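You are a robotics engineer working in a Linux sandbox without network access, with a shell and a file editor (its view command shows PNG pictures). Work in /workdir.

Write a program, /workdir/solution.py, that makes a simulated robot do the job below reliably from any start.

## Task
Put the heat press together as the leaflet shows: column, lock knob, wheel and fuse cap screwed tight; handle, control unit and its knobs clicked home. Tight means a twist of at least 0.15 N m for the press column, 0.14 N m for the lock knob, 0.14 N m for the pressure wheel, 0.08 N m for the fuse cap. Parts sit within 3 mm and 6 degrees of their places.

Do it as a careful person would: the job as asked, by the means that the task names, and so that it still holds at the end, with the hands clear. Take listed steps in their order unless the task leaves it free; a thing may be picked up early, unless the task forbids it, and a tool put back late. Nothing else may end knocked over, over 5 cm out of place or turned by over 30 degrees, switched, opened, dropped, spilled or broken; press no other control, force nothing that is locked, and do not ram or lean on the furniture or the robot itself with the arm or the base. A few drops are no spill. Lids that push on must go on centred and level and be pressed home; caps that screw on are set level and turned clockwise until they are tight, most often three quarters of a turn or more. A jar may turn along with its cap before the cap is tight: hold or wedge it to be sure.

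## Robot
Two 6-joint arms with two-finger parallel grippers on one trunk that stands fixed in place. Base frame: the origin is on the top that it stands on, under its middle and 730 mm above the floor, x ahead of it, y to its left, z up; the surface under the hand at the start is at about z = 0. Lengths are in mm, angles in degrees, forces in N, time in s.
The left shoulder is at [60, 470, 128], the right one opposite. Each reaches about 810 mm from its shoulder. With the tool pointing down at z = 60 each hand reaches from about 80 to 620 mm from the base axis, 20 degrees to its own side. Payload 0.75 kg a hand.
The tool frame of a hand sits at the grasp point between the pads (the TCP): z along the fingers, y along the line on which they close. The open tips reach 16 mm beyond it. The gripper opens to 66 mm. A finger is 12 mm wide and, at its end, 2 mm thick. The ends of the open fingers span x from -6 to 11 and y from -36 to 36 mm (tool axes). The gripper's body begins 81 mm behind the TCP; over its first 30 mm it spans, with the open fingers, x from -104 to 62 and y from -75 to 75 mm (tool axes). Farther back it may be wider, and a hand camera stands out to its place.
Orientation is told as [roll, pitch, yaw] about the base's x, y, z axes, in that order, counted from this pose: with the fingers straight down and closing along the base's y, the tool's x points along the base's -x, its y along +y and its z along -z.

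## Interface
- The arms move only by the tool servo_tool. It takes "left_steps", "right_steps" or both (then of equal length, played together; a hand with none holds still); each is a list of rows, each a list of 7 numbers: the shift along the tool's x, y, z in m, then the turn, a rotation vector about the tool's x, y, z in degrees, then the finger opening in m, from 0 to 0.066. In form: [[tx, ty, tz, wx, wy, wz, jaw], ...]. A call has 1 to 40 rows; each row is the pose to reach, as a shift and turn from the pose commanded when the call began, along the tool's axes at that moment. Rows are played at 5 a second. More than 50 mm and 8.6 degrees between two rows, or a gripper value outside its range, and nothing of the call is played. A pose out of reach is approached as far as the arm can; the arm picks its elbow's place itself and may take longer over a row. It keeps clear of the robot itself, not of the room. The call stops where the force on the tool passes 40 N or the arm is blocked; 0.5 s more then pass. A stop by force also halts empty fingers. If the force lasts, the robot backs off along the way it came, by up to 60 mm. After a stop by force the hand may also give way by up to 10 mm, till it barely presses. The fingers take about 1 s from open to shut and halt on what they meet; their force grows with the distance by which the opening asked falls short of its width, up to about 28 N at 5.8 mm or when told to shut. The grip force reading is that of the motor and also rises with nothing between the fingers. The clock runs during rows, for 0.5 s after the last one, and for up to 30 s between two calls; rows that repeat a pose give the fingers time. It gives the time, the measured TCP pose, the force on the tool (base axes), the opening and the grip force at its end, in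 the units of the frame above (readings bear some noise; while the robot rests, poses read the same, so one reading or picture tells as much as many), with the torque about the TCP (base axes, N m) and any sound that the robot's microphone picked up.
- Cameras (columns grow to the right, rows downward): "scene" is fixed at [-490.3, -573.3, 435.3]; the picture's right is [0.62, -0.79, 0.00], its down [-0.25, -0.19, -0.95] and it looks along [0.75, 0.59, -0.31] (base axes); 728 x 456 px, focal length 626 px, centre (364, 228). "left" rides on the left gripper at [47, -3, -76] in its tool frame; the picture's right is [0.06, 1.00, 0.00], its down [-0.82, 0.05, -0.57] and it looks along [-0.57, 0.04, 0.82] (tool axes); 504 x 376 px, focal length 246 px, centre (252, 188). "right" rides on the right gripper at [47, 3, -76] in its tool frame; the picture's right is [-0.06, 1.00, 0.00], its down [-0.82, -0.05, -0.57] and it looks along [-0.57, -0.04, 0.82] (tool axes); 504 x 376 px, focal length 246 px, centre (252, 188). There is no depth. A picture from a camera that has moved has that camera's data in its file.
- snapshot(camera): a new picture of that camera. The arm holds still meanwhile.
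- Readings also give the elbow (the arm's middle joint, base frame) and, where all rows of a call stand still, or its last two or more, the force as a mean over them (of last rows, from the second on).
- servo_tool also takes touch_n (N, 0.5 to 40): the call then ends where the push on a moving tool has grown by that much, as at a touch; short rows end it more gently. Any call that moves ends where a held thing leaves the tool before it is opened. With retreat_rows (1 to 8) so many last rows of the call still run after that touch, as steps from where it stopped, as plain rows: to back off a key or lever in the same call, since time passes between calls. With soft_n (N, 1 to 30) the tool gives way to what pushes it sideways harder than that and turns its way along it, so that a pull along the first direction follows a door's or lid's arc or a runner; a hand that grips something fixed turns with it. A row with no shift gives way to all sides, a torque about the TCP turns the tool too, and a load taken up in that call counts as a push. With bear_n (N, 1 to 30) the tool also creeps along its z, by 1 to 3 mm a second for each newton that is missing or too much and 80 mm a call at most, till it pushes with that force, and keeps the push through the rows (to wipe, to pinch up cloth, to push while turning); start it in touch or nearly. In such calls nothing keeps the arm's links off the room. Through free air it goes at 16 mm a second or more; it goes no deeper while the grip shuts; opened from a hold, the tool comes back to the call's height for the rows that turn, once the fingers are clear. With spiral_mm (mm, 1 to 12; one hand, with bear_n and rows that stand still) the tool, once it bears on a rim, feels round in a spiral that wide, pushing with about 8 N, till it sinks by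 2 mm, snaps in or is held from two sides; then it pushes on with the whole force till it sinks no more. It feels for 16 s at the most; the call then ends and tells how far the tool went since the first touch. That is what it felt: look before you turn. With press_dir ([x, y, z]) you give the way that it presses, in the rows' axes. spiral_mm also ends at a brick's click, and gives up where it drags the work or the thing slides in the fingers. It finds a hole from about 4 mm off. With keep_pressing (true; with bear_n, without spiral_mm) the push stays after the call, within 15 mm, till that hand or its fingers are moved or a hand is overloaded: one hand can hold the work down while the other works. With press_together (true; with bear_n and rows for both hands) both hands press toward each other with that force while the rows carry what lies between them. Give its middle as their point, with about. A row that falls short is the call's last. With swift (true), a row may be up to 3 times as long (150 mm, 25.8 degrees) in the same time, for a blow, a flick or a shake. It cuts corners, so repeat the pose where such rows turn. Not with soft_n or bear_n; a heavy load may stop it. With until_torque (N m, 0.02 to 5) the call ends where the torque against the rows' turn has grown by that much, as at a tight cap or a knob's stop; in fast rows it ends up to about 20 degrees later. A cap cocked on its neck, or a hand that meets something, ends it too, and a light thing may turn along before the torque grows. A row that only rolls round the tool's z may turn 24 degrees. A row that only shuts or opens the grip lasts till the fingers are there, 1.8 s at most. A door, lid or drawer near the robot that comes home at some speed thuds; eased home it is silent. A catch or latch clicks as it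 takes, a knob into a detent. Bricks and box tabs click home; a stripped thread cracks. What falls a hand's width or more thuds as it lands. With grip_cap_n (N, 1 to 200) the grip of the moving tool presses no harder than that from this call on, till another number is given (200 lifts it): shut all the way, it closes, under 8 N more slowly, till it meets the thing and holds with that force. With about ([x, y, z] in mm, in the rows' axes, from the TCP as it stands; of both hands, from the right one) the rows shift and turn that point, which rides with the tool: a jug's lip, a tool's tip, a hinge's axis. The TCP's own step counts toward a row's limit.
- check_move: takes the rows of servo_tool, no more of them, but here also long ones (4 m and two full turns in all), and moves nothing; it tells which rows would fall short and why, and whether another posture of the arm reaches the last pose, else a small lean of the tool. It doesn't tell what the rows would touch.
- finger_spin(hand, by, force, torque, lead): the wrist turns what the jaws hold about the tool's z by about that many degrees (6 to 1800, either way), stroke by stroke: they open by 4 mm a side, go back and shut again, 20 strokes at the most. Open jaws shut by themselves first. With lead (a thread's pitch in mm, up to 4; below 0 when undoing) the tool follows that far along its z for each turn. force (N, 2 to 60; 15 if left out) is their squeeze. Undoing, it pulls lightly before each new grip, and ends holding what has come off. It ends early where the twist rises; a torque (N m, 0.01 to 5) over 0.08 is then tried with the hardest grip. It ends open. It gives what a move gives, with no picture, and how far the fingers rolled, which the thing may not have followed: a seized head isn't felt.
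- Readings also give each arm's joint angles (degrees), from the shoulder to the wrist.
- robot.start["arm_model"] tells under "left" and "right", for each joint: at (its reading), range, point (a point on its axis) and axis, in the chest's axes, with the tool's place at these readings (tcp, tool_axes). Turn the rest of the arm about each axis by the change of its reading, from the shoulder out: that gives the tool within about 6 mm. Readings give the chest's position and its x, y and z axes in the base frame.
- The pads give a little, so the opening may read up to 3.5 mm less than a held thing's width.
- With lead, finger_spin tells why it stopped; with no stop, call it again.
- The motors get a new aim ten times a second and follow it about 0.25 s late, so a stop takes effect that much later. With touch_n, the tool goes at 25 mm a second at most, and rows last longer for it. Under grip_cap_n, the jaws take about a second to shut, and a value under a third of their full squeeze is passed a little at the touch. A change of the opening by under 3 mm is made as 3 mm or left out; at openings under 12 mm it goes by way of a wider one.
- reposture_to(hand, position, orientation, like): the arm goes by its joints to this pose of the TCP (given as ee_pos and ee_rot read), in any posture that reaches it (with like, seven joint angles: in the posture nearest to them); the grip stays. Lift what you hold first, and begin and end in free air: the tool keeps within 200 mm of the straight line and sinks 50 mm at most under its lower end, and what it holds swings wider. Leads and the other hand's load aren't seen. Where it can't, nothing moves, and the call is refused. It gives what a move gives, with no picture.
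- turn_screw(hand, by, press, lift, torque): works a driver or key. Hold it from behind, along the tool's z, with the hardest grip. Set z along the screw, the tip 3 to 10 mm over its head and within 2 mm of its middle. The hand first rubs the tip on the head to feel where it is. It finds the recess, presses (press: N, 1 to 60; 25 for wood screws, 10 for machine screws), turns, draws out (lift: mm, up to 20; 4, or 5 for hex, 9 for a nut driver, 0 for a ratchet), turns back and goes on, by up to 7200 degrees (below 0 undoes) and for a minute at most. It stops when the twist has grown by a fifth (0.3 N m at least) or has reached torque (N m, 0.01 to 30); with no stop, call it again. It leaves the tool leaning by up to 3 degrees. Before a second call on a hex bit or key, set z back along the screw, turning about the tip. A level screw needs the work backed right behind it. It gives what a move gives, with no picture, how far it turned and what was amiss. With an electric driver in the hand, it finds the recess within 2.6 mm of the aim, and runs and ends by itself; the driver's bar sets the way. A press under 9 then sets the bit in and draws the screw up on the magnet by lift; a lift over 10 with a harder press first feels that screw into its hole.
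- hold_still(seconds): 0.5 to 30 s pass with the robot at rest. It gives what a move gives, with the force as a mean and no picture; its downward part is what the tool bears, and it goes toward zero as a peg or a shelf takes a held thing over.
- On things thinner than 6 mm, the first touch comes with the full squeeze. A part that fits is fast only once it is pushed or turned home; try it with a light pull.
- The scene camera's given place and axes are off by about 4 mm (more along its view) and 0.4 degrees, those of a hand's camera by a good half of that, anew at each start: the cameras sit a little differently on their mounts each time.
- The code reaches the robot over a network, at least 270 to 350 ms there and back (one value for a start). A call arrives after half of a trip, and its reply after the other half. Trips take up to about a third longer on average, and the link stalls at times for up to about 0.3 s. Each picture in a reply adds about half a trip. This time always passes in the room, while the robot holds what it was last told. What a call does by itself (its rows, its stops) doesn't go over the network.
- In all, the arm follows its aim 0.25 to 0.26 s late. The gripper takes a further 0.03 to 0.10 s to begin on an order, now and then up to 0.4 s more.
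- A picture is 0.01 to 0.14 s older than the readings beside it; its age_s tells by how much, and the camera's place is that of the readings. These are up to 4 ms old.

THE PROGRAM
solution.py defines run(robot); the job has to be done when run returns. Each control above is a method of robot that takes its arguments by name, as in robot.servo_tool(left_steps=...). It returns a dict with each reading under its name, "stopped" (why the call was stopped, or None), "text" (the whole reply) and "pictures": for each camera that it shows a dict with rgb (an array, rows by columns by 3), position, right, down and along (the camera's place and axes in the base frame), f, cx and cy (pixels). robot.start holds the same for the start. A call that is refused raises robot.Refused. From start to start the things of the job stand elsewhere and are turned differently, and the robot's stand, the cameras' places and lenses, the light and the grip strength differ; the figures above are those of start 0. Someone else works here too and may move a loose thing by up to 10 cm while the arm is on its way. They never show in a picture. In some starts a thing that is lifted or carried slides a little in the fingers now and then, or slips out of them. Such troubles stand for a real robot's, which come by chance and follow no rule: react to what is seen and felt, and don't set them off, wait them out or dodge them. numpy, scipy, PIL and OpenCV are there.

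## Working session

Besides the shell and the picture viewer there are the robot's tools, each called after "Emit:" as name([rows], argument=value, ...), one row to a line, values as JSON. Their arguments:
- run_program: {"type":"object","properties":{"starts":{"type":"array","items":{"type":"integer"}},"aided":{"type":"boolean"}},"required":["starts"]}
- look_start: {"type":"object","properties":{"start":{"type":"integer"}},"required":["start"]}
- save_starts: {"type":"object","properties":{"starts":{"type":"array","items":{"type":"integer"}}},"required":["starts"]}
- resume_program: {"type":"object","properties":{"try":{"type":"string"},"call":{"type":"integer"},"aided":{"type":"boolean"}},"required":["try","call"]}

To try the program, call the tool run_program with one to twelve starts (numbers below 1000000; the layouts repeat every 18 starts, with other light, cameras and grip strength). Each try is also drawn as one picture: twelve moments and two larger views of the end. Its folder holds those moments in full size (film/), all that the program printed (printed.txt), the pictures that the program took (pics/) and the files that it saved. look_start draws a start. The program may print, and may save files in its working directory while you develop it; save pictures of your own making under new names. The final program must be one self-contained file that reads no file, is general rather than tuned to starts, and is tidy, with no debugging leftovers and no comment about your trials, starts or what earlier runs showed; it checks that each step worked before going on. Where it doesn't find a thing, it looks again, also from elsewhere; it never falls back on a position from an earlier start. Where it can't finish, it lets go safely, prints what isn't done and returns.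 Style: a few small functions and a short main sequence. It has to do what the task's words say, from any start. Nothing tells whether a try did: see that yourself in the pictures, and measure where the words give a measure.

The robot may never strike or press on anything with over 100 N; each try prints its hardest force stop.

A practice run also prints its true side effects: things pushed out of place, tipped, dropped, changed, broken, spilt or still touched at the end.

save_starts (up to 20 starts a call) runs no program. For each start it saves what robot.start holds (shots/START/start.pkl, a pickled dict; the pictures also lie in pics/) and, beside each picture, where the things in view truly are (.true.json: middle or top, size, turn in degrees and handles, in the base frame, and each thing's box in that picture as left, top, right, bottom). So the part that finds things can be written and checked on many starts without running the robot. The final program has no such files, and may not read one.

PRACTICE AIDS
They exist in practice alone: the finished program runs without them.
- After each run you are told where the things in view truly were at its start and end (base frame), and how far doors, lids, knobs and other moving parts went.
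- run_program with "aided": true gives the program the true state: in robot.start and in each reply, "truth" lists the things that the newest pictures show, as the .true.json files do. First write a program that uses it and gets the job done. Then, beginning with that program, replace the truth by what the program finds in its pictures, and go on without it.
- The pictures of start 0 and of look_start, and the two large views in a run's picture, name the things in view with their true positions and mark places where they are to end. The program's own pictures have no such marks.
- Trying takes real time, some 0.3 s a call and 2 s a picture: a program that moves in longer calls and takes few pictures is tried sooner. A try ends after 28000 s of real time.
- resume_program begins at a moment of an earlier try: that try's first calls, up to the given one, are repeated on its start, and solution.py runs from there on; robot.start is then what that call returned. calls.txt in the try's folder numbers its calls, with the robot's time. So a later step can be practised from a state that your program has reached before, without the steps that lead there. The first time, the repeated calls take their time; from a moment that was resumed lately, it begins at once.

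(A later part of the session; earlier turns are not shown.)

```bash
cd /workdir && cat src/e_hand*
```

```text
# ---------------------------------------------------------------- the hands

PAD_POINT = np.array([4., 0., 9.])      # where the fingers hold a part, in the tool's frame
# An arm's errors: six joint offsets, then the twists of its shoulder and of its camera's mount.
ERROR_SIGMAS = np.array([.6, .6, .6, 3, 2, 3, 4, 4, 3, .6, .6, .3, 1.6, 1.6, 2.2, .2, .2, .2])
DRIFT_SIGMAS = np.r_[np.zeros(6), .4, .4, .15, np.zeros(9)]     # from one posture to the next
# By how much friction keeps each joint behind its command.
JOINT_LAG = np.array([.15, .4, .2, .18, .3, .25])
JOINT_GIVE = np.array([1.33, .216, .252, 5.4, 1.55, 5.5])       # degrees for a N m


class Trouble(Exception):
    """A step did not go as planned."""


def picture_pose(picture):
    u, _, v = np.linalg.svd(np.column_stack([picture[k] for k in ("right", "down", "along")]))
    return pose(picture["position"], u @ v)


class Hand:
    """One arm, steered by its joints. Poses that it takes and gives are true ones, not readings."""

    def __init__(self, robot, side):
        self.robot, self.side, self.jaw, self.command = robot, side, 66., None
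        self.errors, self.heard = np.zeros(18), ""
        self.other = self.load = self.grasp = self.source = None
        self.given_mount = inverse(read_pose(robot.start, side)) \
            @ picture_pose(robot.start["pictures"][side])
        self.read(robot.start)

    @property
    def mount(self):
        return self.given_mount @ from_twist(self.errors[12:])

    @property
    def footing(self):
        return pose(SHOULDER[self.side]) @ from_twist(self.errors[6:12]) @ pose(-SHOULDER[self.side])

    @property
    def tool(self):
        return self.frames(self.q)[-1]

    @property
    def clicked(self):
        return "heard: snap" in self.heard.split("heard: pop")[-1]

    def grips(self, part):
        return abs(self.width - part.width) < 4

    def frames(self, q):
        return self.footing @ joint_frames(self.side, q + self.errors[:6])

    def posture(self, tool):
        return joint_angles(self.side, inverse(self.footing) @ tool) - self.errors[:6]

    def error_jacobian(self, q, frame):
        """The twist of a frame that rides on the camera, for a unit of each of the arm's errors."""
        frames, sign, zero = self.frames(q), SIGN[self.side], np.zeros((3, 3))
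        camera = frames[-1] @ self.mount
        joints = [sign * frames[k, :3, 2] if k in (0, 3, 5) else frames[k, :3, 1] for k in range(6)]
        axes = np.vstack([joints, zero, np.eye(3), zero, camera[:3, :3].T])
        pivots = np.vstack([frames[:6, :3, 3], [frames[0, :3, 3]] * 6, [camera[:3, 3]] * 6])
        slides = np.vstack([zero, zero, np.eye(3), zero, camera[:3, :3].T, zero])
        slides += np.cross(axes, frame[:3, 3] - pivots) * RAD
        return np.c_[slides @ frame[:3, :3], axes @ frame[:3, :3]].T

    def read(self, reply):
        self.q = joint_angles(self.side, read_pose(reply, self.side))
        self.width = reply[self.side + "_width"]
        self.force = np.array(reply[self.side + "_wrist_force"])
        self.torque = np.array(reply[self.side + "_torque"])
        self.heard += reply["text"]

    def call(self, control, **arguments):
        try:
            reply = control(**arguments)
        except self.robot.Refused as refusal:
            raise Trouble(f"a move of the {self.side} hand was refused") from refusal
        self.read(reply)
        return reply

    def look(self):
        picture = self.robot.snapshot(camera=self.side)["pictures"][self.side]
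        self.q = joint_angles(self.side, picture_pose(picture) @ inverse(self.given_mount))
        return View(self, picture, self.q)

    def levers(self, q, point):
        """How far a point of the tool moves for a degree of each joint."""
        frame = pose(apply(self.frames(q)[-1], point))
        return self.error_jacobian(q, frame)[:3, :6].T

    def give(self, q, point):
        """How far the joints give under a newton that pulls a point of the tool down."""
        return -JOINT_GIVE * self.levers(q, point)[:, 2] / RAD / 1000

    def aim(self, q, motion):
        """The command under which the joints come to rest at q, moving in the given directions."""
        upper, fore = np.sin((q[1] + UPPER_ARM_BEND) * RAD), np.sin((q[1] + q[2]) * RAD)
        sag = np.array([0, 1.1 * upper + .65 * fore, .42 * fore, 0, 0, 0])
        if self.load:
            sag += self.load.weight * self.give(q, PAD_POINT)
        return q - sag + (JOINT_LAG + .5 * np.abs(sag)) * np.sign(motion)

    def take_command(self):
        """Makes the commanded pose known by commanding the present one anew."""
        command = self.aim(self.q, 0)
        tool = joint_frames(self.side, command)[-1]
        angles = Rotation.from_matrix((tool @ TOOL_DOWN)[:3, :3]).as_euler("xyz", degrees=True)
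        self.call(self.robot.reposture_to, hand=self.side, position=tool[:3, 3].tolist(), orientation=angles.tolist())
        self.command = command

    def play(self, commands, **options):
        """Plays joint commands, split into rows that are short enough. Tells why it stopped."""
        if self.command is None:
            self.take_command()
        rows = [self.command]
        for command in commands:
            rows += self.between(rows[-1], command, 48) or [command]
        for first in range(1, len(rows), 40):
            back = inverse(joint_frames(self.side, self.command)[-1])
            twists = [to_twist(back @ joint_frames(self.side, q)[-1]) for q in rows[first:first + 40]]
            steps = [np.r_[t[:3] / 1000, t[3:], self.jaw / 1000].tolist() for t in twists]
            reply = self.call(self.robot.servo_tool, **{self.side + "_steps": steps}, **options)
            if reply["stopped"] or "out of reach" in reply["text"]:
                self.other.command = None       # a stop resets the commands of both arms
                self.take_command()
                return reply["stopped"] or "out of reach"
            self.command = rows[first + len(steps) - 1]
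        played(self, rows)  #D
        return None

    def follow(self, postures, rest=3, bear=0.):
        """Moves through the postures, taking up each joint's friction and bearing down by some N."""
        path = np.array([self.q, *postures])
        motions = np.diff(path, axis=0) * (np.ptp(path, axis=0) > .03)
        commands = [self.aim(q, motion) + bear * self.give(q, PAD_POINT)
                    for q, motion in zip(path, [motions[0], *motions])]
        return self.play(commands + commands[-1:] * rest)

    def line(self, tool, pace=10.):
        """Moves the tool in a straight line, by pace mm a row."""
        start = self.tool
        twist = to_twist(inverse(start) @ tool)
        count = int(max(norm(twist[:3]) / pace, norm(twist[3:]) / 7)) + 1
        return self.follow([self.posture(start @ from_twist(twist * k / count))
                            for k in range(1, count + 1)])

    def between(self, start, goal, pace=42.):
        """Postures a row apart that turn all joints evenly from the start to the goal."""
        frames = [joint_frames(self.side, q)[-1] for q in np.linspace(start, goal, 5)]
        steps = 4 * np.array([to_twist(inverse(a) @ b) for a, b in zip(frames, frames[1:])])
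        degrees = pace / (2.2 if np.array_equal(start[:5], goal[:5]) else 5.8)
        count = max(norm(steps[:, :3], axis=1).max() / pace, norm(steps[:, 3:], axis=1).max() / degrees)
        return list(np.linspace(start, goal, int(np.ceil(count - 1e-6)) + 1)[1:])

    def lowered(self, q, depth):
        """The posture in which the shoulder alone has taken the tool down by so much."""
        return q - np.eye(6)[1] * depth / self.levers(q, PAD_POINT)[1, 2]

    def dip(self, depth):
        """Lowers the tool by the shoulder alone, with 10 N at most; the other joints stay as they are."""
        goal, most = self.lowered(self.q, depth), 10 * self.give(self.q, PAD_POINT)[1]
        self.follow(np.linspace(self.q, goal, 3 + int(abs(depth) / 2))[1:], rest=2)
        for _ in range(3):
            short = (goal - self.q)[1] * np.sign(depth)
            more = min(short, most - (self.command - self.aim(self.q, depth))[1] * np.sign(depth))
            if more > .12:
                self.play([self.command + np.eye(6)[1] * more * np.sign(depth)] * 3)

    def settle(self, target, point, tolerance):
        """Nudges the wrist till a dip would bring a point of the tool down on the target."""
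        for _ in range(8):
            levers = self.levers(self.q, point)
            slant = (np.eye(3) - np.outer(UP, levers[1] / levers[1, 2]))[:, :2]
            levers, miss = levers @ slant, (apply(self.tool, point) - target) @ slant
            settling(miss, _, tolerance)  #D
            if norm(miss) < tolerance:
                return
            if norm(miss) > 3:
                self.line(shift(*-miss) @ self.tool)
                continue
            eager = levers * np.array([.002, 0, .002, 1, 1, 0])[:, None]
            motion = eager @ np.linalg.solve(levers.T @ eager + .01 * np.eye(2), -miss)
            motion *= np.abs(motion) * norm(levers, axis=1) > .15
            goal = self.q + motion
            if self.play([self.aim(goal, motion)] * 4 + [self.aim(goal, 0)]):
                return

    def hover(self, tool, height, point, tolerance):
        """Goes to where a dip by about the height will bring the tool to this pose."""
        above = self.frames(self.lowered(self.posture(tool), -height))[-1]
        miss = apply(above, point) - apply(self.tool, point)
        if max(norm(miss[:2]) / 3, abs(miss[2]) / 3, norm(rotation_vector(inverse(above) @ self.tool))) > 1:
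            self.line(above, pace=5)
        if (sunk := (above - self.tool)[2, 3]) > 3:
            self.dip(-sunk)
        self.settle(apply(tool, point), point, tolerance)

    def push(self, point, most=32):
        """Presses a point of the tool down, harder and harder, till it snaps or has sunk 5 mm."""
        start, give, sunk = self.q, self.give(self.q, point), 0
        for force in range(4, most + 1, 4):
            if self.clicked or sunk > 5:
                break
            goal = self.aim(start, give.round(3)) + force * give
            stopped = self.play([*np.linspace(self.command, goal, 4)[1:], goal, goal])
            sunk = (self.frames(start)[-1] - self.tool)[2, 3]
            P("   push", force, self.force, (self.tool - self.frames(start)[-1])[:3, 3], self.q - start, force * give)  #D
            if stopped:
                break
        self.play(np.linspace(self.command, self.aim(self.q, 0), 5)[1:])
        return sunk

    def set_jaw(self, opening, **options):
        self.jaw = float(np.clip(opening, 0, 66))
        self.play([self.aim(self.q, 0)] * 5, **options)
```

```bash
cd /workdir && cat src/d_fit* src/f_scene*
```

```text
# ---------------------------------------------------------------- fitting outlines to pictures

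def channel_sum(values):
    return values[..., 0] + values[..., 1] + values[..., 2]


def tint(rgb):
    """Log brightness and two hues, which shade hardly changes."""
    rgb = np.asarray(rgb, np.float32)
    total = np.maximum(channel_sum(rgb), 0) + 40
    return np.stack([.35 * np.log(total), 2 * (rgb[..., 0] - rgb[..., 1]) / total,
                     2 * (rgb[..., 2] - rgb[..., 1]) / total], -1)


TINTS = tint(list(COLOURS.values()))


def white_balanced(rgb):
    """The picture with its greys made neutral and about as bright as the table."""
    pixels = rgb[::3, ::3].reshape(-1, 3).astype(float)
    low, high = pixels.min(1), pixels.max(1)
    greys = pixels[(low > 70) & (high < 250) & (low > .68 * high)]
    if len(greys) < 50:
        return rgb.astype(np.float32)
    cast = np.median(greys / greys.mean(1, keepdims=True), 0)
    return (rgb / cast / np.clip(np.percentile(greys, 60) / 195, .75, 1.2)).astype(np.float32)


class View:
    """A hand camera's picture with the posture in which it was taken."""

    def __init__(self, hand, picture, q):
        self.hand, self.q, self.opening = hand, q, hand.width
        self.image = white_balanced(picture["rgb"])
        self.focal, self.centre = picture["f"], np.array([picture["cx"], picture["cy"]]) - .5
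        self.hidden = self.finger_mask()

    @property
    def tool(self):
        return self.hand.frames(self.q)[-1]

    @property
    def camera(self):
        return self.tool @ self.hand.mount

    def pixels(self, points):
        return self.centre + self.focal * points[..., :2] / np.maximum(points[..., 2:], 1)

    def rays(self, pixels):
        return unit(np.c_[(pixels - self.centre) / self.focal, np.ones(len(pixels))])

    def shows(self, pixels):
        size = np.array(self.hidden.shape[::-1])
        u, v = np.clip(pixels.round(), 0, size - 1).astype(int).T
        return (pixels > 3).all(1) & (pixels < size - 4).all(1) & (self.hidden[v, u] == 0)

    def finger_mask(self):
        blade = [(-.3, 0, 14.3), (9.7, 0, 14.3), (9.7, 1.5, 14.3), (20.5, 26, -40),
                 (-26, 7, -58), (-26, 60, -58), (20, 40, -55)]
        knuckle = [(19, 12, -29), (21, 17, -33), (22, 30, -33), (22, 50, -35), (10, 8, -55),
                   (20, 50, -55)]
        mask = np.zeros(self.image.shape[:2], np.uint8)
        for corners, side in product((blade, knuckle), (1, -1)):
            corners = np.add(corners, (0, self.opening / 2, 0)) * (1, side, 1)
            outline = self.pixels(apply(inverse(self.hand.mount), corners))
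            cv2.fillConvexPoly(mask, cv2.convexHull(outline.round().astype(np.int32)), 1)
        return cv2.dilate(mask, np.ones((7, 7), np.uint8))


def cast_rays(scene, rays):
    """Distance and colour of what each ray meets first; the scene is in the camera's frame."""
    depth, colour = np.full(len(rays), np.inf), np.zeros(len(rays), int)
    for shape, frame in scene:
        eye, along = inverse(frame)[:3, 3], rays @ frame[:3, :3]
        for solid in shape:
            offset = solid.centre - eye
            near = np.flatnonzero(offset @ offset - (along @ offset) ** 2 < solid.radius ** 2)
            slope = along[near] @ solid.normals.T + 1e-12
            cut = (solid.offsets - solid.normals @ eye) / slope
            entry = np.where(slope < 0, cut, -np.inf).max(1)
            hit = (entry < np.where(slope > 0, cut, np.inf).min(1)) & (entry > 0) \
                & (entry < depth[near])
            depth[near[hit]], colour[near[hit]] = entry[hit], list(COLOURS).index(solid.colour)
    return depth, colour


@dataclass
class Outline:
    """Points on a shape's visible edges, their normals in the picture and the step in tint there."""
    points: np.ndarray
    pixels: np.ndarray
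    normals: np.ndarray
    steps: np.ndarray
    border: np.ndarray


def visible_outline(view, shape, frame, others, gap=3):
    edges = np.vstack([solid.edges for solid in shape])
    to_eye = inverse(frame)[:3, 3] - (edges[:, :3] + edges[:, 3:6]) / 2
    first, second = ((edges[:, k:k + 3] * to_eye).sum(1) > 0 for k in (6, 9))
    drawn = (first != second) | (first & second & (edges[:, 12] > 0))
    span = edges[:, 3:6] - edges[:, :3]
    length = norm(np.cross(span, to_eye), axis=1) / (to_eye ** 2).sum(1) * view.focal / gap * drawn
    ends = np.cumsum(length)
    marks = np.arange(.5, ends[-1])
    edge = np.searchsorted(ends, marks)
    points = edges[edge, 3:6] - ((ends[edge] - marks) / length[edge])[:, None] * span[edge]
    seen = apply(frame, points)
    keep = (seen[:, 2] > 15) & view.shows(view.pixels(seen))
    points, seen, edge = points[keep], seen[keep], edge[keep]
    pixels = view.pixels(seen)
    normals = unit(view.pixels(apply(frame, points + 1e-3 * span[edge])) - pixels)[:, ::-1] * (1, -1)
    rays = view.rays(np.vstack([pixels, pixels - .7 * normals, pixels + .7 * normals]))
    depth, colour = (a.reshape(3, -1) for a in cast_rays([(shape, frame), *others], rays))
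    keep = depth[0] > norm(seen, axis=1) - .6
    return Outline(points[keep], pixels[keep], normals[keep],
                   (TINTS[colour[2]] - TINTS[colour[1]])[keep], (colour[1] != colour[2])[keep])


def edge_scores(outline, change):
    """From 0 to 1, how well changes of tint (points x places x 3) match the outline's edges."""
    size = norm(outline.steps, axis=1)[:, None]
    coloured = (change * outline.steps[:, None]).sum(2) / (size ** 2 + 1e-6)
    plain = np.where(outline.border, .7, .35)[:, None] * np.tanh(norm(change, axis=2) / .08)
    return np.where(size > .15, np.tanh(2.5 * np.maximum(coloured, 0)), plain)


def sample(image, pixels):
    return cv2.remap(image, pixels.astype(np.float32), None, cv2.INTER_LINEAR,
                     borderMode=cv2.BORDER_REPLICATE)


def best_slide(view, outline, reach):
    """The shift in the picture that lays the outline best on the edges there."""
    stride = max(reach / 16, 1)
    steps = np.arange(-reach, reach + .1, stride)
    slides = np.stack(np.meshgrid(steps, steps), -1).reshape(-1, 2)
    tints = tint(cv2.GaussianBlur(view.image, (0, 0), .7))
    places, across = outline.pixels[:, None] + slides, outline.normals[:, None] * (.7 + .6 * stride)
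    scores = edge_scores(outline, sample(tints, places + across) - sample(tints, places - across))
    scores = np.where(sample(view.hidden, places) > 0, .2, scores).mean(0)
    return slides[np.argmax(scores * (1 - .15 * (slides ** 2).sum(1) / reach ** 2))]


def nearest_edges(view, outline, reach):
    """For each outline point the best edge across it: its distance in pixels and its score."""
    steps = np.arange(-reach - 1.5, reach + 1.6, .5)
    places = outline.pixels[:, None] + outline.normals[:, None] * steps[:, None]
    along = outline.normals[:, None, ::-1] * (1, -1)
    profile = sum(sample(view.image, places + k * along) for k in (-1, 0, 1)) / 3
    profile = cv2.GaussianBlur(profile, (5, 1), 1)
    contrast, tints = norm(profile[:, 4:] - profile[:, :-4], axis=2), tint(profile)
    before, here, after = contrast[:, :-2], contrast[:, 1:-1], contrast[:, 2:]
    scores = edge_scores(outline, tints[:, 6:] - tints[:, :-6])
    scores *= (here >= before) & (here > after) & (sample(view.hidden, places)[:, 3:-3] == 0)
    peaks = steps[3:-3] + .25 * (before - after) / np.minimum(before - 2 * here + after, -1e-6)
    best = np.arange(len(scores)), np.argmax(scores * np.exp(-.4 * (steps[3:-3] / reach) ** 2), 1)
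    return np.clip(peaks[best], -reach - 1, reach + 1), scores[best]


def pixel_jacobian(view, frame, points, directions):
    """How far the points move in the picture along the directions with a twist of the frame."""
    seen = apply(frame, points)
    slope = np.c_[directions, -(directions * seen[:, :2]).sum(1) / seen[:, 2]]
    slope = (slope * view.focal / seen[:, 2:]) @ frame[:3, :3]
    return np.c_[slope, np.cross(points, slope) * RAD]


@dataclass
class Fit:
    """A fitted pose, what the picture tells about its twist, and the share of edges found."""
    pose: np.ndarray
    information: np.ndarray
    quality: float = 0.
    count: int = 0

    @property
    def good(self):
        return self.quality > .5 and self.quality * self.count > 8


def fit(view, shape, guess, covariance, others=()):
    """Moves a shape from the guess, as far as the covariance allows, onto the picture's edges."""
    to_camera = inverse(view.camera)
    others = [(other, to_camera @ frame) for other, frame in others]
    start, prior, twist = to_camera @ guess, np.linalg.inv(covariance), np.zeros(6)
    for reach in (None, 8, 5, 3, 2, 1.5):
        frame = start @ from_twist(twist)
        outline = visible_outline(view, shape, frame, others)
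        if len(outline.points) < 8:
            return Fit(guess, np.zeros((6, 6)))
        jacobian = pixel_jacobian(view, frame, outline.points, outline.normals)
        doubt = 1.5 + 2.5 * np.sqrt(((jacobian @ covariance) * jacobian).sum(1).mean())
        if reach is None:
            slide = best_slide(view, outline, min(doubt, 45))
            gaps, scores, reach = outline.normals @ slide, np.ones(len(jacobian)), 100
        else:
            reach = min(reach, np.ceil(doubt))
            gaps, scores = nearest_edges(view, outline, reach)
        step = np.zeros(6)
        for scale in np.maximum(reach * np.array([.6, .4, .25, .2]), .45):
            weights = scores ** 2 / (1 + ((gaps - jacobian @ step) / scale) ** 2) / min(scale, 1) / 2
            information = jacobian.T @ (jacobian * weights[:, None])
            step = np.linalg.solve(information + prior, jacobian.T @ (weights * gaps) - prior @ twist)
        twist = to_twist(from_twist(twist) @ from_twist(step))
    found = ((np.abs(gaps - jacobian @ step) < 1) & (scores > .25))[outline.border]
    return Fit(guess @ from_twist(twist), information, found.sum() / (len(found) + 1), len(found))


# ---------------------------------------------------------------- where things are

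SIGHT_SIGMAS = (.25, .25, .4, .2, .2, .15)


class Scene:
    """The parts' poses and the arms' errors, kept together in one Kalman filter."""

    def __init__(self, robot):
        self.hands = left, right = [Hand(robot, side) for side in SIGN]
        left.other, right.other = right, left
        self.poses, self.fixtures, self.fitted = {}, [(ROOM, np.eye(4))], [BASE]
        self.in_stand = {part for part in PARTS if part.stand}
        self.slots = {hand: 18 * k + np.arange(18) for k, hand in enumerate(self.hands)}
        self.slots.update({part: 36 + 6 * k + np.arange(6) for k, part in enumerate(PARTS)})
        self.covariance = np.diag(np.r_[ERROR_SIGMAS, ERROR_SIGMAS, np.zeros(6 * len(PARTS))] ** 2)

    def shape(self, part):
        return part.shape + list(part.stand) * (part in self.in_stand)

    def placed(self, but=None):
        return self.fixtures + [(self.shape(part), frame)
                                for part, frame in self.poses.items() if part is not but]

    def loosen(self, thing, covariance):
        self.covariance[np.ix_(self.slots[thing], self.slots[thing])] += covariance

    def put(self, part, frame, sigmas):
        """Takes a part to be at a pose, whatever was known of it before."""
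        self.poses[part] = frame
        self.covariance[self.slots[part]] = self.covariance[:, self.slots[part]] = 0
        self.loosen(part, spread(sigmas, frame))

    def shake(self, parts, pivot, sigmas):
        """Allows for the parts having slid and turned about the pivot as one."""
        effect = np.zeros((len(self.covariance), 3))
        for part in parts:
            frame = self.poses[part]
            moves = np.vstack([np.eye(6)[:2], np.r_[np.cross(UP, frame[:3, 3] - pivot) * RAD, UP]])
            effect[self.slots[part]] = (moves @ np.kron(np.eye(2), frame[:3, :3])).T * sigmas
        self.covariance += effect @ effect.T

    def disturb(self):
        """After a touch the press may have slid on the table, and its arm swung on the column."""
        self.shake(self.fitted, self.poses[BASE][:3, 3], (1.5, 1.5, .7))
        if ARM in self.fitted:
            swinging = [part for part in (HEAD, SPRING, ARM, WHEEL, ROD, GRIP) if part in self.fitted]
            self.shake(swinging, self.poses[COLUMN][:3, 3], (.2, .2, 3))
            self.shake([HEAD], self.poses[HEAD][:3, 3], (.3, .3, 3))
        elif HEAD in self.fitted:
            self.shake([HEAD], self.poses[HEAD][:3, 3], (1.5, 1.5, 1))

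    def seat(self, part):
        """Where a part belongs, going by where the parts that carry it are now."""
        frame = self.poses[part.carrier] @ part.seat
        place, along = frame[:3, 3], frame[:3, 0]
        if part is ARM:
            column, post = (apply(self.poses[each], each.top - 15 * UP)[:2] for each in (COLUMN, HEAD))
            along = unit(column - post)
            place = np.r_[post - ARM_HOLES[0, 0] * along, place[2]]
        return pose(place) @ turn(z=heading(along))

    def miss(self, part):
        """The twist from a part's seat to where it is."""
        frame = inverse(self.seat(part)) @ self.poses[part]
        spin = turn(z=-heading(frame[:3, 0])) if part.turns > 4 else \
            max(part.spins, key=lambda spin: np.trace(frame @ spin))
        return to_twist(frame @ spin)

    def correct(self, jacobian, doubt, guess, result):
        """Spreads what a fit found over all that is estimated."""
        gain = np.linalg.solve(doubt, jacobian @ self.covariance).T
        step = gain @ to_twist(inverse(guess) @ result.pose)
        left = np.linalg.inv(np.linalg.inv(doubt) + result.information)
        self.covariance -= gain @ (doubt - left) @ gain.T
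        self.covariance = (self.covariance + self.covariance.T) / 2
        for hand in self.hands:
            hand.errors = hand.errors + step[self.slots[hand]]
        for part, frame in self.poses.items():
            self.poses[part] = frame @ from_twist(step[self.slots[part]])

    def sight_fingers(self, view):
        """Fixes the camera's place on the gripper from where the picture shows the fingertips."""
        hand, tool = view.hand, view.tool
        view.hidden[:] = 1
        view.hidden[90:240, 70:-70] = 0
        jacobian = np.zeros((6, len(self.covariance)))
        jacobian[:, self.slots[hand][12:]] = -hand.error_jacobian(view.q, tool)[:, 12:]
        doubt = jacobian @ self.covariance @ jacobian.T + spread((.3, .3, .4, .2, .2, .2))
        result = fit(view, [finger(side, view.opening) for side in (1, -1)], tool, doubt)
        if result.quality > .6:
            self.correct(jacobian, doubt, tool, result)
        view.hidden = view.finger_mask()
        return result.quality > .6

    def sight(self, view, part, learn=True):
        """Looks for a part near where it should be and, if it is there, learns from that."""
        hand, guess = view.hand, self.poses[part]
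        jacobian = np.zeros((6, len(self.covariance)))
        jacobian[:, self.slots[part]] = np.eye(6)
        jacobian[:, self.slots[hand]] = -hand.error_jacobian(view.q, guess)
        eye = (inverse(guess) @ view.camera)[:3, 3]
        depth = np.r_[eye * norm(eye) * .6 / (view.focal * part.size[0]), 0, 0, 0]
        doubt = jacobian @ self.covariance @ jacobian.T + spread(SIGHT_SIGMAS) + np.outer(depth, depth)
        others = self.placed(but=part)
        if hand.load:
            others.append((hand.load.shape, view.tool @ hand.grasp))
        result = fit(view, self.shape(part), guess, doubt, others)
        if result.good and learn:
            self.correct(jacobian, doubt, guess, result)
        if learn: seen(self, view, part, guess, result)  #D
        return result
```

```bash
cd /workdir && cat src/g_plan*
```

```text
# ---------------------------------------------------------------- keeping clear

BLOCKED = 1000.
GRAZING = 150.
# What it costs to come within so many cells of a thing and so many mm below its top.
MARGINS, DEPTHS, MARGIN_COSTS = (0, 0, 1, 3, 7), np.c_[[13, 0, 0, 0, 0]], np.array([BLOCKED, GRAZING, 30, 5, 1.5])
PARKED = {side: shift(300, at[1], 260) @ TOOL_DOWN for side, at in SHOULDER.items()}


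class Relief:
    """How high things stand on each cell of 2 mm, and within a few margins round it."""

    def __init__(self, scene, but=None):
        self.heights = np.zeros((900, 550), np.float32)
        hulls = [apply(frame, solid.corners) for shape, frame in scene.placed(but) for solid in shape]
        for hull in sorted(hulls, key=lambda hull: hull[:, 2].max()):
            outline, top = cv2.convexHull(self.cells(hull)), hull[:, 2].max()
            cv2.fillConvexPoly(self.heights, outline, top)
            if top > 80 and cv2.contourArea(outline) < 25:      # a spike could slip between points
                cv2.polylines(self.heights, [outline], True, top, 3)
        self.layers = np.array([
            cv2.dilate(self.heights, cv2.getStructuringElement(cv2.MORPH_ELLIPSE, (2 * k + 1,) * 2))
            for k in MARGINS])

    @staticmethod
    def cells(points):
        return np.clip((points[:, :2] + (200, 900)) / 2, 0, (549, 899)).round().astype(np.int32)

    def under(self, points):
        x, y = self.cells(points).T
        return self.heights[y, x]

    def cost(self, points):
        """Nothing for points in the open, BLOCKED and more if any is deep in a thing."""
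        x, y = self.cells(points).T
        inside = (self.layers[:, y, x] > points[:, 2] + DEPTHS).sum(1)
        return MARGIN_COSTS @ ((inside > 0) + inside / 20)


def lattice(xs, ys, zs):
    return np.array(list(product(xs, ys, zs)), float)


GRIPPER_BODY = np.vstack([
    lattice(np.linspace(-32, 32, 7), np.linspace(-78, 78, 16), (-76, -95, -112)),
    lattice(np.linspace(-110, -40, 8), np.linspace(-28, 28, 6), (-74, -100, -140)),
    lattice(np.linspace(36, 70, 4), np.linspace(-22, 22, 5), (-62, -85, -105)),
    lattice(np.linspace(-38, 38, 5), np.linspace(-38, 38, 5), range(-130, -231, -20))])
FOREARM_BODY = lattice((-28, 28), np.linspace(-28, 28, 4), range(0, 281, 20))
ELBOW_BODY = lattice([-130], (-45, 45), [310])


def hand_points(opening):
    """Points all over the hand, in the tool's frame."""
    x, y, z = lattice(np.linspace(0, 1, 5), (0, .5, 1), (0, .08, .17, .3, .45, .6, .8, 1)).T
    blade = np.c_[-3 - 23 * z + x * (14 + 38 * z), opening / 2 + 7 * z + y * (2 + 28 * z), 15 - 78 * z]
    return np.vstack([blade, blade * (1, -1, 1), GRIPPER_BODY])


def arm_points(hand, q, points):
    """Where points of the hand, and the links behind it, are in a posture."""
    frames = hand.frames(q)
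    return np.vstack([apply(frames[-1], points), apply(frames[2], FOREARM_BODY), apply(frames[1], ELBOW_BODY)])


def raised(hand, q, height):
    """The posture with the hand so much higher, and drawn in if the arm is too short for that."""
    frames = joint_frames(hand.side, q)
    wrist = frames[4, :3, 3] - SHOULDER[hand.side]
    top = min(wrist[2] + height, max(wrist[2], 520))
    share = min(np.sqrt(max(585, norm(wrist)) ** 2 - top ** 2) / norm(wrist[:2]), 1)
    return np.clip(joint_angles(hand.side, pose(np.r_[share * wrist[:2], top] - wrist) @ frames[-1]), *JOINT_RANGE)


def swing(scene, hand, tool):
    """Swings the hand to a pose, raised and turned into the open on the way as far as things call for."""
    relief, goal, points = Relief(scene), hand.posture(tool), hand_points(max(hand.width, hand.jaw))
    if hand.load:
        points = np.vstack([points, apply(hand.grasp, hand.load.cloud)])

    def risk(start, end):
        swept = [arm_points(hand, q, points) for q in hand.between(start, end, 15)]
        return sum(relief.cost(each) + .05 * relief.cost(each - 15 * UP) for each in swept)

    def ways_out(q):
        for height in (0, 30, 70, 120, 190, 280):
            top = raised(hand, q, height)
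            turned = np.r_[np.clip(top[0], 10, 60), top[1:]]
            yield (cost := risk(q, top) + height / 50), [q, top]
            if turned[0] != top[0]:
                yield cost + risk(top, turned) + 2, [q, top, turned]

    routes = [(up + down, out, back) for (up, out), (down, back) in product(ways_out(hand.q), ways_out(goal))]
    least = np.inf
    for cost, out, back in sorted(routes, key=lambda route: route[0]):
        if cost < least and cost + (crossing := risk(out[-1], back[-1])) < least:
            least, danger, stops = cost + crossing, crossing, out + back[::-1]
    if least > 100: P("   travel risk", least, danger)  #D
    if danger > BLOCKED or not within_range(goal):
        raise Trouble(f"the {hand.side} hand has no free way")
    scene.loosen(hand, np.diag(DRIFT_SIGMAS ** 2))
    if hand.follow([q for leg in zip(stops, stops[1:]) for q in hand.between(*leg)] or [goal]):
        raise Trouble(f"the {hand.side} hand was stopped on its way")


def park(scene, hand):
    if norm((hand.tool - PARKED[hand.side])[:3, 3]) > 50:
        swing(scene, hand, PARKED[hand.side])


def travel(scene, hand, tool):
    """Takes one hand to a pose, once the other is out of its way."""
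    park(scene, hand.other)
    swing(scene, hand, tool)


# ---------------------------------------------------------------- choosing grasps and views

DETOUR_COST = 70.
SIGHT_LINE = rotation((0, -17, 0))[:, 2]


@dataclass(order=True)
class Plan:
    """A hand, a part's pose in its tool frame, and the part's poses where it is taken and left."""
    cost: float
    hand: Hand = field(compare=False)
    grasp: np.ndarray = field(compare=False)
    source: np.ndarray = field(compare=False)
    goal: np.ndarray = field(compare=False, default=None)


def grasp_of(hold, lean, side=0):
    """A part's pose in the frame of a tool that grips it so high up and leans from its axis."""
    return inverse(shift(z=hold) @ turn(z=side) @ turn(y=-lean) @ TOOL_DOWN @ pose(-PAD_POINT))


def grasps(part, leans):
    sides = (0, 90) if part is HEAD else (0, 180) if part.turns == 1 else (0,)
    return [grasp_of(part.hold + 2 * abs(np.sin(lean * RAD)), lean, side)
            for side, lean in product(sides, leans)]


def headroom(part, frame):
    """How far the hand must rise from its grip to be clear of a part."""
    return apply(frame, part.corners)[:, 2].max() - apply(frame, part.hold * UP)[2] + 25


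def stance_cost(hand, relief, tool, points, rise):
    """How awkward it is for the hand to come down to a pose from so far above it."""
    if tool[2, 2] > .1 or abs(tool[2, 1]) > .45 or not comfortable(low := hand.posture(tool)):
        return np.inf
    high = hand.posture(shift(z=rise) @ tool)
    if not comfortable(high) or np.abs(high - low).max() > 60:
        return np.inf
    return (relief.cost(arm_points(hand, low, points)) + angle_between(tool[:3, 2], -UP) / 2
            + 100 * abs(tool[2, 1]) + abs(low[3]) / 8 + abs(low[5]) / 30 + max(55 - high[2], 0) / 2)


def stances(scene, relief, part, frame, rise=0):
    """For each hand and grasp, the best way round to handle a part at this pose."""
    points, rise = hand_points(part.opening), max(rise, headroom(part, frame))
    return [min(Plan(stance_cost(hand, relief, frame @ spin @ inverse(grasp), points, rise),
                     hand, grasp, frame @ spin) for spin in part.spins)
            for hand in scene.hands for grasp in grasps(part, range(-80, 81, 10))]


def link(takes, leaves, care):
    """The best move between two poses, from their stances; care weighs the second one."""
    return min(Plan(take.cost + care * leave.cost, take.hand, take.grasp, take.source, leave.source)
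               for take, leave in zip(takes, leaves))


def resting_places(relief, part):
    """Free level places for a part, those first that are nearest to both arms."""
    footprint = lattice(*(np.linspace(-reach, reach, int(reach)) for reach in part.size[:2] / 2 + 12), [0])
    spots = sorted(lattice(range(100, 480, 15), range(-270, 271, 15), [0]),
                   key=lambda spot: max(norm(spot - at) for at in SHOULDER.values()))
    for yaw in range(0, 360 // part.turns, 30):
        taken = []
        for spot in spots:
            if len(taken) < 4 and all(norm(spot - other) > 70 for other in taken):
                ground = relief.under(apply(pose(spot) @ turn(z=yaw), footprint))
                if np.ptp(ground) < 1 and ground[0] < 15:
                    taken.append(spot)
                    yield pose(spot + ground[0] * UP) @ turn(z=yaw)


def plan_move(scene, part):
    """The next move of a part, and whether that ends at its seat rather than at a change of grip."""
    relief = Relief(scene, but=part)
    takes = stances(scene, relief, part, scene.poses[part])
    fits = stances(scene, relief, part, shift(z=part.rest) @ scene.seat(part), part.entry - part.rest + 18)
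    best = direct = link(takes, fits, 2)
    if direct.cost > DETOUR_COST + 40:
        for place in resting_places(relief, part):
            rests = stances(scene, relief, part, place)
            detour = link(takes, rests, 1)
            detour.cost += link(rests, fits, 2).cost + DETOUR_COST
            best = min(best, detour)
    if best.cost > BLOCKED:
        raise Trouble(f"neither hand can take the {part.name} to its place")
    return best, best is direct


def plan_strokes(scene, part):
    """The hand, grasp and run of headings that allow the longest clockwise stroke on a part."""
    plans, relief, points = [], Relief(scene, but=part), hand_points(part.opening)
    axis = pose(scene.seat(part)[:3, 3])
    for hand, grasp in product(scene.hands, grasps(part, range(0, 50, 10))):
        headings = heading(axis[:3, 3] - SHOULDER[hand.side]) + np.arange(161, -162, -7)
        for free, run in groupby(headings, lambda angle: GRAZING > stance_cost(
                hand, relief, axis @ turn(z=angle) @ inverse(grasp), points, headroom(part, axis))):
            run = list(run)
            plans.append((free * len(run) / (20 + angle_between(grasp[:3, 2], -UP)), hand, grasp, run))
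    merit, *plan = max(plans, key=lambda plan: plan[0])
    if not merit:
        raise Trouble(f"neither hand can turn the {part.name}")
    return plan


def facing(hand, target, distance, lean, spin, roll=0):
    """The tool's pose in which its camera has the target in view, in front of the fingers."""
    return (pose(target) @ turn(z=heading(target - SHOULDER[hand.side])) @ turn(y=-lean) @ turn(x=roll)
            @ turn(z=spin) @ TOOL_DOWN @ pose(-hand.mount[:3, 3] - distance * SIGHT_LINE))


def viewpoints(scene, target, distance):
    """Stances from which a hand's camera sees the target from different sides, the handiest first."""
    plans, relief, points = [], Relief(scene), hand_points(66)
    for hand, lean, spin in product(scene.hands, (0, 20, 40, 55), range(-150, 151, 30)):
        tool = facing(hand, target, distance, lean, spin)
        cost = stance_cost(hand, relief, tool, points, 0) + relief.cost(apply(tool, points) - 15 * UP)
        plans.append(Plan(cost + np.abs(hand.posture(tool) - hand.q).sum() / 12, hand, None, tool))
    used = []
    for plan in sorted(plans):
        along = plan.source[:3, :3] @ SIGHT_LINE
        if plan.cost < GRAZING + 30 and all(angle_between(along, other) > 20 for other in used):
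            used.append(along)
            yield plan.hand, plan.source
```

```bash
cd /workdir && cat src/h_work* src/j_main*
```

```text
# ---------------------------------------------------------------- taking and leaving parts

def sight_load(scene, hand, view):
    """Measures how the held part sits in the fingers, where it may have slid down or swung."""
    part, others = hand.load, scene.placed()

    def attempt(drop=0, swing_angle=0, freedom=1):
        hinge = shift(z=-drop) @ view.tool @ pose(PAD_POINT) @ turn(y=swing_angle)
        grasp = pose(-PAD_POINT) @ hand.grasp
        lever = np.array([to_twist(inverse(grasp) @ from_twist(step) @ grasp) for step in np.eye(6)]).T
        sigmas = .2 * freedom, .5, .15 * freedom, .7, min(1.5 * freedom, 4), .5
        return fit(view, part.shape, hinge @ grasp, lever @ spread(sigmas) @ lever.T, others)

    if not hand.grips(part):
        raise Trouble(f"the {part.name} is not between the fingers")
    if part is PAD:     # the grip squashes its outline
        return
    result = attempt()
    slid = [attempt(drop) for drop in (2.5, 5)]
    if part.size.max() > 60 and result.quality < .65:
        slid += [attempt(0, angle, 15) for angle in (0, -10, 10)]
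    slid = max(slid, key=lambda each: each.quality * each.good)
    if slid.good and slid.quality > result.quality + .1 + 4 / slid.count:
        P("   SLID", result.quality, slid.quality)  #D
        result = slid
    seen(scene, view, part, view.tool @ hand.grasp, result, "load")  #D
    if result.good:
        hand.grasp = inverse(view.tool) @ result.pose


def take_hold(scene, part, plan):
    """Closes the fingers on a part, after a last look at where it is. Gives its pose in the tool."""
    hand, to_tool = plan.hand, inverse(scene.poses[part]) @ plan.source @ inverse(plan.grasp)
    hand.jaw = part.opening
    travel(scene, hand, shift(z=headroom(part, plan.source)) @ scene.poses[part] @ to_tool)
    if not scene.sight(hand.look(), part).good:
        raise Trouble(f"the {part.name} is not where it was")
    tool = scene.poses[part] @ to_tool
    hand.hover(shift(z=headroom(part, plan.source) - 14) @ tool, 0, PAD_POINT, 1.2)
    if hand.line(shift(z=3) @ tool, pace=3) or (hand.tool - tool)[2, 3] > 8:
        raise Trouble(f"the fingers do not get down round the {part.name}")
    hand.settle(apply(tool, PAD_POINT), PAD_POINT, .8)
    hand.dip((hand.tool - tool)[2, 3])
    scene.sight(hand.look(), part)
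    P("   at grasp", to_twist(inverse(scene.poses[part] @ to_tool) @ hand.tool))  #D
    hand.set_jaw(0, grip_cap_n=part.squeeze)
    P("   width", hand.width)  #D
    if not hand.grips(part):
        raise Trouble(f"the fingers missed the {part.name}")
    miss = to_twist(inverse(hand.tool @ pose(PAD_POINT)) @ scene.poses[part] @ to_tool @ pose(PAD_POINT))
    centred = from_twist(miss * (1, 0, 1, 0, 1, 0))     # the fingers square the part between them
    return pose(PAD_POINT) @ centred @ pose(-PAD_POINT) @ plan.grasp


def pick(scene, part, plan):
    hand = plan.hand
    hand.grasp, hand.load = take_hold(scene, part, plan), part
    if part in scene.in_stand:
        scene.fixtures.append((part.stand, scene.poses[part]))
        scene.in_stand.remove(part)
    hand.source = hand.tool @ hand.grasp
    del scene.poses[part]
    hand.line(shift(z=30) @ hand.tool, pace=8)
    sight_load(scene, hand, hand.look())


def lower(scene, hand, goal, start, end):
    """Lowers the load from a height above a pose to another, and tells at which height it stuck."""
    is_arm = hand.load is ARM
    mouths = ARM_HOLES if is_arm else np.zeros((1, 3))
    # The press arm goes on with its square hole first, and swings in the fingers if that catches.
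    tipped = goal @ pose(mouths[0]) @ turn(y=-3 * is_arm) @ pose(-mouths[0])

    def height(aim):
        return (apply(hand.tool @ hand.grasp, mouths) - apply(aim, mouths))[:, 2].max()

    def height_seen(aim):
        if is_arm:
            sight_load(scene, hand, hand.look())
        return height(aim)

    hand.hover(shift(z=start) @ tipped @ inverse(hand.grasp), 6, apply(hand.grasp, mouths[0]), .35)
    slack = 1.9 if is_arm else 3
    wanted = max(start - 2 * slack, end)
    hand.dip(height(tipped) - wanted)
    reached = height_seen(tipped)
    P("   dipped to %.1f/%.1f" % (reached, wanted), apply(hand.tool @ hand.grasp, mouths[0]) - apply(goal, mouths[0]))  #D
    while reached < wanted + slack and wanted > end:
        wanted, slack = max(wanted - 8, end), 5
        hand.line(shift(z=wanted) @ goal @ inverse(hand.grasp), pace=3)
        reached = height_seen(goal)
    return reached


def feel_in(scene, hand, from_seat, level, end):
    """Lowers the load past a level at which it may catch, feeling round the sighted place."""
    part, bottom = hand.load, max(end, 0)
    deep_enough = bottom + np.clip((level - bottom) / 2, 2, 8)
    for attempt in range(7 if part is ARM else 12):
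        view = hand.look()
        sight_load(scene, hand, view)
        for guide in dict.fromkeys((BASE, HEAD if part is ARM else part.carrier)):
            scene.sight(view, guide)
        aside = pose(rotation(137.5 * attempt * UP)[0] * .55 * attempt ** .5)
        level = lower(scene, hand, aside @ scene.seat(part) @ from_seat, level, end)
        P("   peck", attempt, "stuck at %.1f" % level, (hand.tool @ hand.grasp - scene.seat(part))[:3, 3], hand.force)  #D
        if level < deep_enough:
            return
        hand.dip(-6)
    raise Trouble(f"the {part.name} does not go into its place")


def insert(scene, hand, goal):
    """Puts the load on its carrier."""
    part, level = hand.load, hand.load.entry - hand.load.rest
    from_seat = inverse(scene.seat(part)) @ goal
    travel(scene, hand, shift(z=level + 18) @ goal @ inverse(hand.grasp))
    if part is ARM:
        feel_in(scene, hand, from_seat, level, POST_TOP + 7)
    feel_in(scene, hand, from_seat, POST_TOP if part is ARM else level, -4)


def set_down(scene, hand, goal):
    travel(scene, hand, shift(z=25) @ goal @ inverse(hand.grasp))
    sight_load(scene, hand, hand.look())
    lower(scene, hand, goal, 0, -4)


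def let_go(scene, hand, part):
    """Opens the fingers and takes them up clear of the part."""
    if hand.load:
        scene.put(part, hand.tool @ hand.grasp, (1, 1, 1.5, 1, 1, .1 if part.turns > 4 else 1))
    hand.load = None
    hand.set_jaw(part.opening)
    hand.line(shift(z=headroom(part, scene.poses[part])) @ hand.tool, pace=15)


# ---------------------------------------------------------------- fastening

def press_home(scene, part):
    """Presses on top of a part with the closed fingertips till it clicks or goes no deeper."""
    relief, points = Relief(scene, but=part), hand_points(0)
    top = pose(apply(scene.poses[part], (20, 18 * (CAP in scene.fitted), 47) if part is UNIT else part.top))
    tip = np.array([6., 0., 15.])
    tools = [top @ turn(z=angle) @ turn(y=-lean) @ TOOL_DOWN @ pose(-tip)
             for angle, lean in product(range(0, 360, 15), range(0, 60, 10))]
    plan = min(Plan(stance_cost(hand, relief, tool, points, 25), hand, None, tool)
               for hand, tool in product(scene.hands, tools))
    if plan.cost > BLOCKED:
        raise Trouble(f"neither hand can press the {part.name}")
    hand, tool = plan.hand, plan.source
    P("   press", hand.side, "cost %.0f lean %.0f" % (plan.cost, angle_between(tool[:3, 2], -UP)))  #D
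    hand.jaw, hand.heard = 0, ""
    travel(scene, hand, shift(z=25) @ tool)
    for _ in range(6):
        hand.hover(tool, 6, tip, .6)
        hand.dip((hand.tool - tool)[2, 3] + 4)
        sunk = hand.push(tip, 24 if part is FUSE and abs(scene.miss(part)[2]) < 4 else 32)
        if hand.clicked or part is not FUSE:
            break
        tool = shift(z=(hand.tool - tool)[2, 3]) @ tool
        scene.poses[part][2, 3] = apply(hand.tool, tip)[2] - part.top[2]
        if sunk < 3:
            break
    home = scene.miss(part)[2] < 3 if part is FUSE else hand.clicked
    P("   home", home, scene.miss(part)[2])  #D
    hand.line(shift(z=25) @ hand.tool)
    if not home:
        raise Trouble(f"the {part.name} does not go home")
    scene.poses[part][2, 3] = scene.seat(part)[2, 3]


def resistance(twists):
    """The last twists that were read, less the wrist's own friction."""
    return np.array(twists[-4:]) - np.clip(np.median(twists), .03, .08)


def screw_tight(scene, part):
    """Turns a part clockwise, stroke by stroke, till the fingers slip on it."""
    hand, grasp, headings = plan_strokes(scene, part)
    P("   strokes", hand.side, angle_between(grasp[:3, 2], -UP).round(), len(headings) * 7)  #D

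    def tool(angle):
        return pose(scene.poses[part][:3, 3]) @ turn(z=angle) @ inverse(grasp)

    def turn_to(angles, bear):
        hand.follow([hand.posture(tool(angle)) for angle in angles], rest=1, bear=bear)

    hand.jaw, hand.heard, twists = part.opening, "", [0.]
    travel(scene, hand, shift(z=headroom(part, scene.poses[part])) @ tool(headings[0]))
    hand.hover(tool(headings[0]), 8, PAD_POINT, .8)
    for _ in range(int((part.rest / part.pitch + 3) * 360 / np.ptp(headings)) + 1):
        hand.settle(apply(tool(headings[0]), PAD_POINT), PAD_POINT, .6)
        if abs(above := (hand.tool - tool(headings[0]))[2, 3]) > 1:
            hand.dip(above)
        hand.set_jaw(0, grip_cap_n=part.squeeze)
        if not hand.grips(part):
            raise Trouble(f"the fingers missed the {part.name}")
        ahead = headings[1:]
        while ahead:
            count = 1 if resistance(twists)[-2:].max() > .09 else 6
            angles, ahead = ahead[:count], ahead[count:]
            scene.poses[part][2, 3] -= np.clip(scene.miss(part)[2], 0, part.pitch * 7 * len(angles) / 360)
            turn_to(angles, 3)
            twists.append(-hand.torque @ hand.tool[:3, 2])
            twisting(hand, not ahead)  #D
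            if (resistance(twists) > .09).sum() > 2 and resistance(twists).max() > part.twist + .02:
                twisting(hand, True)  #D
                let_go(scene, hand, part)
                if "heard: pop" in hand.heard and not hand.clicked:
                    press_home(scene, part.carrier)
                return
        hand.set_jaw(part.opening)
        turn_to(headings[-2::-1], 0)
    raise Trouble(f"the {part.name} does not get tight")


def square_head(scene):
    """Swings the arm and the head back over the platen, by the wheel, as often as they are off."""
    for _ in range(4):
        inspect(scene, HEAD, ARM, WHEEL, BASE)
        miss = scene.miss(HEAD)
        P("   head miss", miss)  #D
        if norm(miss[:2]) < 1.5 and abs(miss[5]) < 2.5:
            return
        plan = min(stances(scene, Relief(scene, but=WHEEL), WHEEL, scene.poses[WHEEL]))
        hand, seat = plan.hand, scene.seat(HEAD)
        if plan.cost > BLOCKED:
            break
        take_hold(scene, WHEEL, plan)
        tool = seat @ turn(z=-miss[5]) @ shift(*-miss[:2]) @ inverse(seat) @ hand.tool
        hand.line(tool, pace=1.5)
        hand.settle(apply(tool, PAD_POINT), PAD_POINT, .5)
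        let_go(scene, hand, WHEEL)
        scene.disturb()
    raise Trouble("the heater head does not come square over the platen")


# ---------------------------------------------------------------- the job

def bring(scene, part):
    """Takes a part to its seat, changing hands or grip on the way if need be. Tells if it clicked."""
    for _ in range(4):
        find(scene, part)
        plan, final = plan_move(scene, part)
        hand = plan.hand
        P("#####", part.name, hand.side, "cost %.0f lean %.0f" % (plan.cost, angle_between(plan.grasp[:3, 2], -UP)), final or plan.goal[:3, 3])  #D
        pick(scene, part, plan)
        hand.heard = ""
        (insert if final else set_down)(scene, hand, plan.goal)
        if final and part.pressed:
            hand.push(hand.grasp[:3, 3])
        let_go(scene, hand, part)
        if final:
            scene.fitted.append(part)
            return hand.clicked
    raise Trouble(f"no grip brings the {part.name} to its place")


def check_seated(scene, part, height):
    """Looks whether a part is in its place, or no more than so high above it."""
    scene.disturb()
    scene.loosen(part, spread((.1, .1, 1.5, .1, .1, .1)))
    hidden = part is FUSE and scene.miss(part)[2] < 12
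    there = inspect(scene, *dict.fromkeys((part.carrier if hidden else part, part.carrier, BASE)))
    miss = scene.miss(part)
    P("   seated?", there, miss, tstr(_robot[0], part.name), tmiss(part))  #D
    if not there or norm(miss[:2]) > 3.5 or miss[2] > height + 2.5 or norm(miss[3:]) > 6:
        scene.fitted.remove(part)
        raise Trouble(f"the {part.name} does not sit in its place")
    middle, along = apply(scene.poses[part], part.top / 2), scene.poses[part][:3, 0]
    scene.put(part, pose(middle - part.top / 2) @ turn(z=heading(along)), (.6, .6, .5, .4, .4, .5))


def install(scene, part):
    """Puts a part in its place and makes it fast there."""
    clicked = part not in scene.fitted and bring(scene, part)
    check_seated(scene, part, part.rest)
    if part.pressed and not clicked:
        press_home(scene, part)
        check_seated(scene, part, 0)
    if part.twist:
        screw_tight(scene, part)
        check_seated(scene, part, 0)


def back_off(scene):
    """Puts down what is held, and takes the hands up and away."""
    for hand in scene.hands:
        if hand.load and not hand.grips(hand.load):
            hand.load = None
        if not hand.load and norm((hand.tool - PARKED[hand.side])[:3, 3]) < 50:
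            continue
        if not hand.load:
            hand.set_jaw(hand.width + 10)
        if within_range(hand.posture(shift(z=40) @ hand.tool)):
            hand.line(shift(z=40) @ hand.tool)
        if part := hand.load:
            set_down(scene, hand, hand.source)
            let_go(scene, hand, part)
        park(scene, hand)


def persist(scene, step, *arguments):
    """Tries a step up to five times."""
    for attempt in range(5):
        try:
            if attempt:
                back_off(scene)
            return step(scene, *arguments)
        except Trouble as trouble:
            P("!!!!! TROUBLE", _robot[0].n, trouble)  #D
            if attempt == 4:
                raise


def run(robot):
    scene, to_do = Scene(robot), list(LEAFLET_ORDER)
    try:
        persist(scene, find_all)
        for part in LEAFLET_ORDER:
            persist(scene, install, part)
            to_do.remove(part)
            if part in (LOCK, CAP):
                persist(scene, square_head)
    except Trouble as trouble:
        print(f"Gave up: {trouble}. Not fitted: {', '.join(part.name for part in to_do) or 'nothing'}.")
    with suppress(Trouble):
        persist(scene, back_off)
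```

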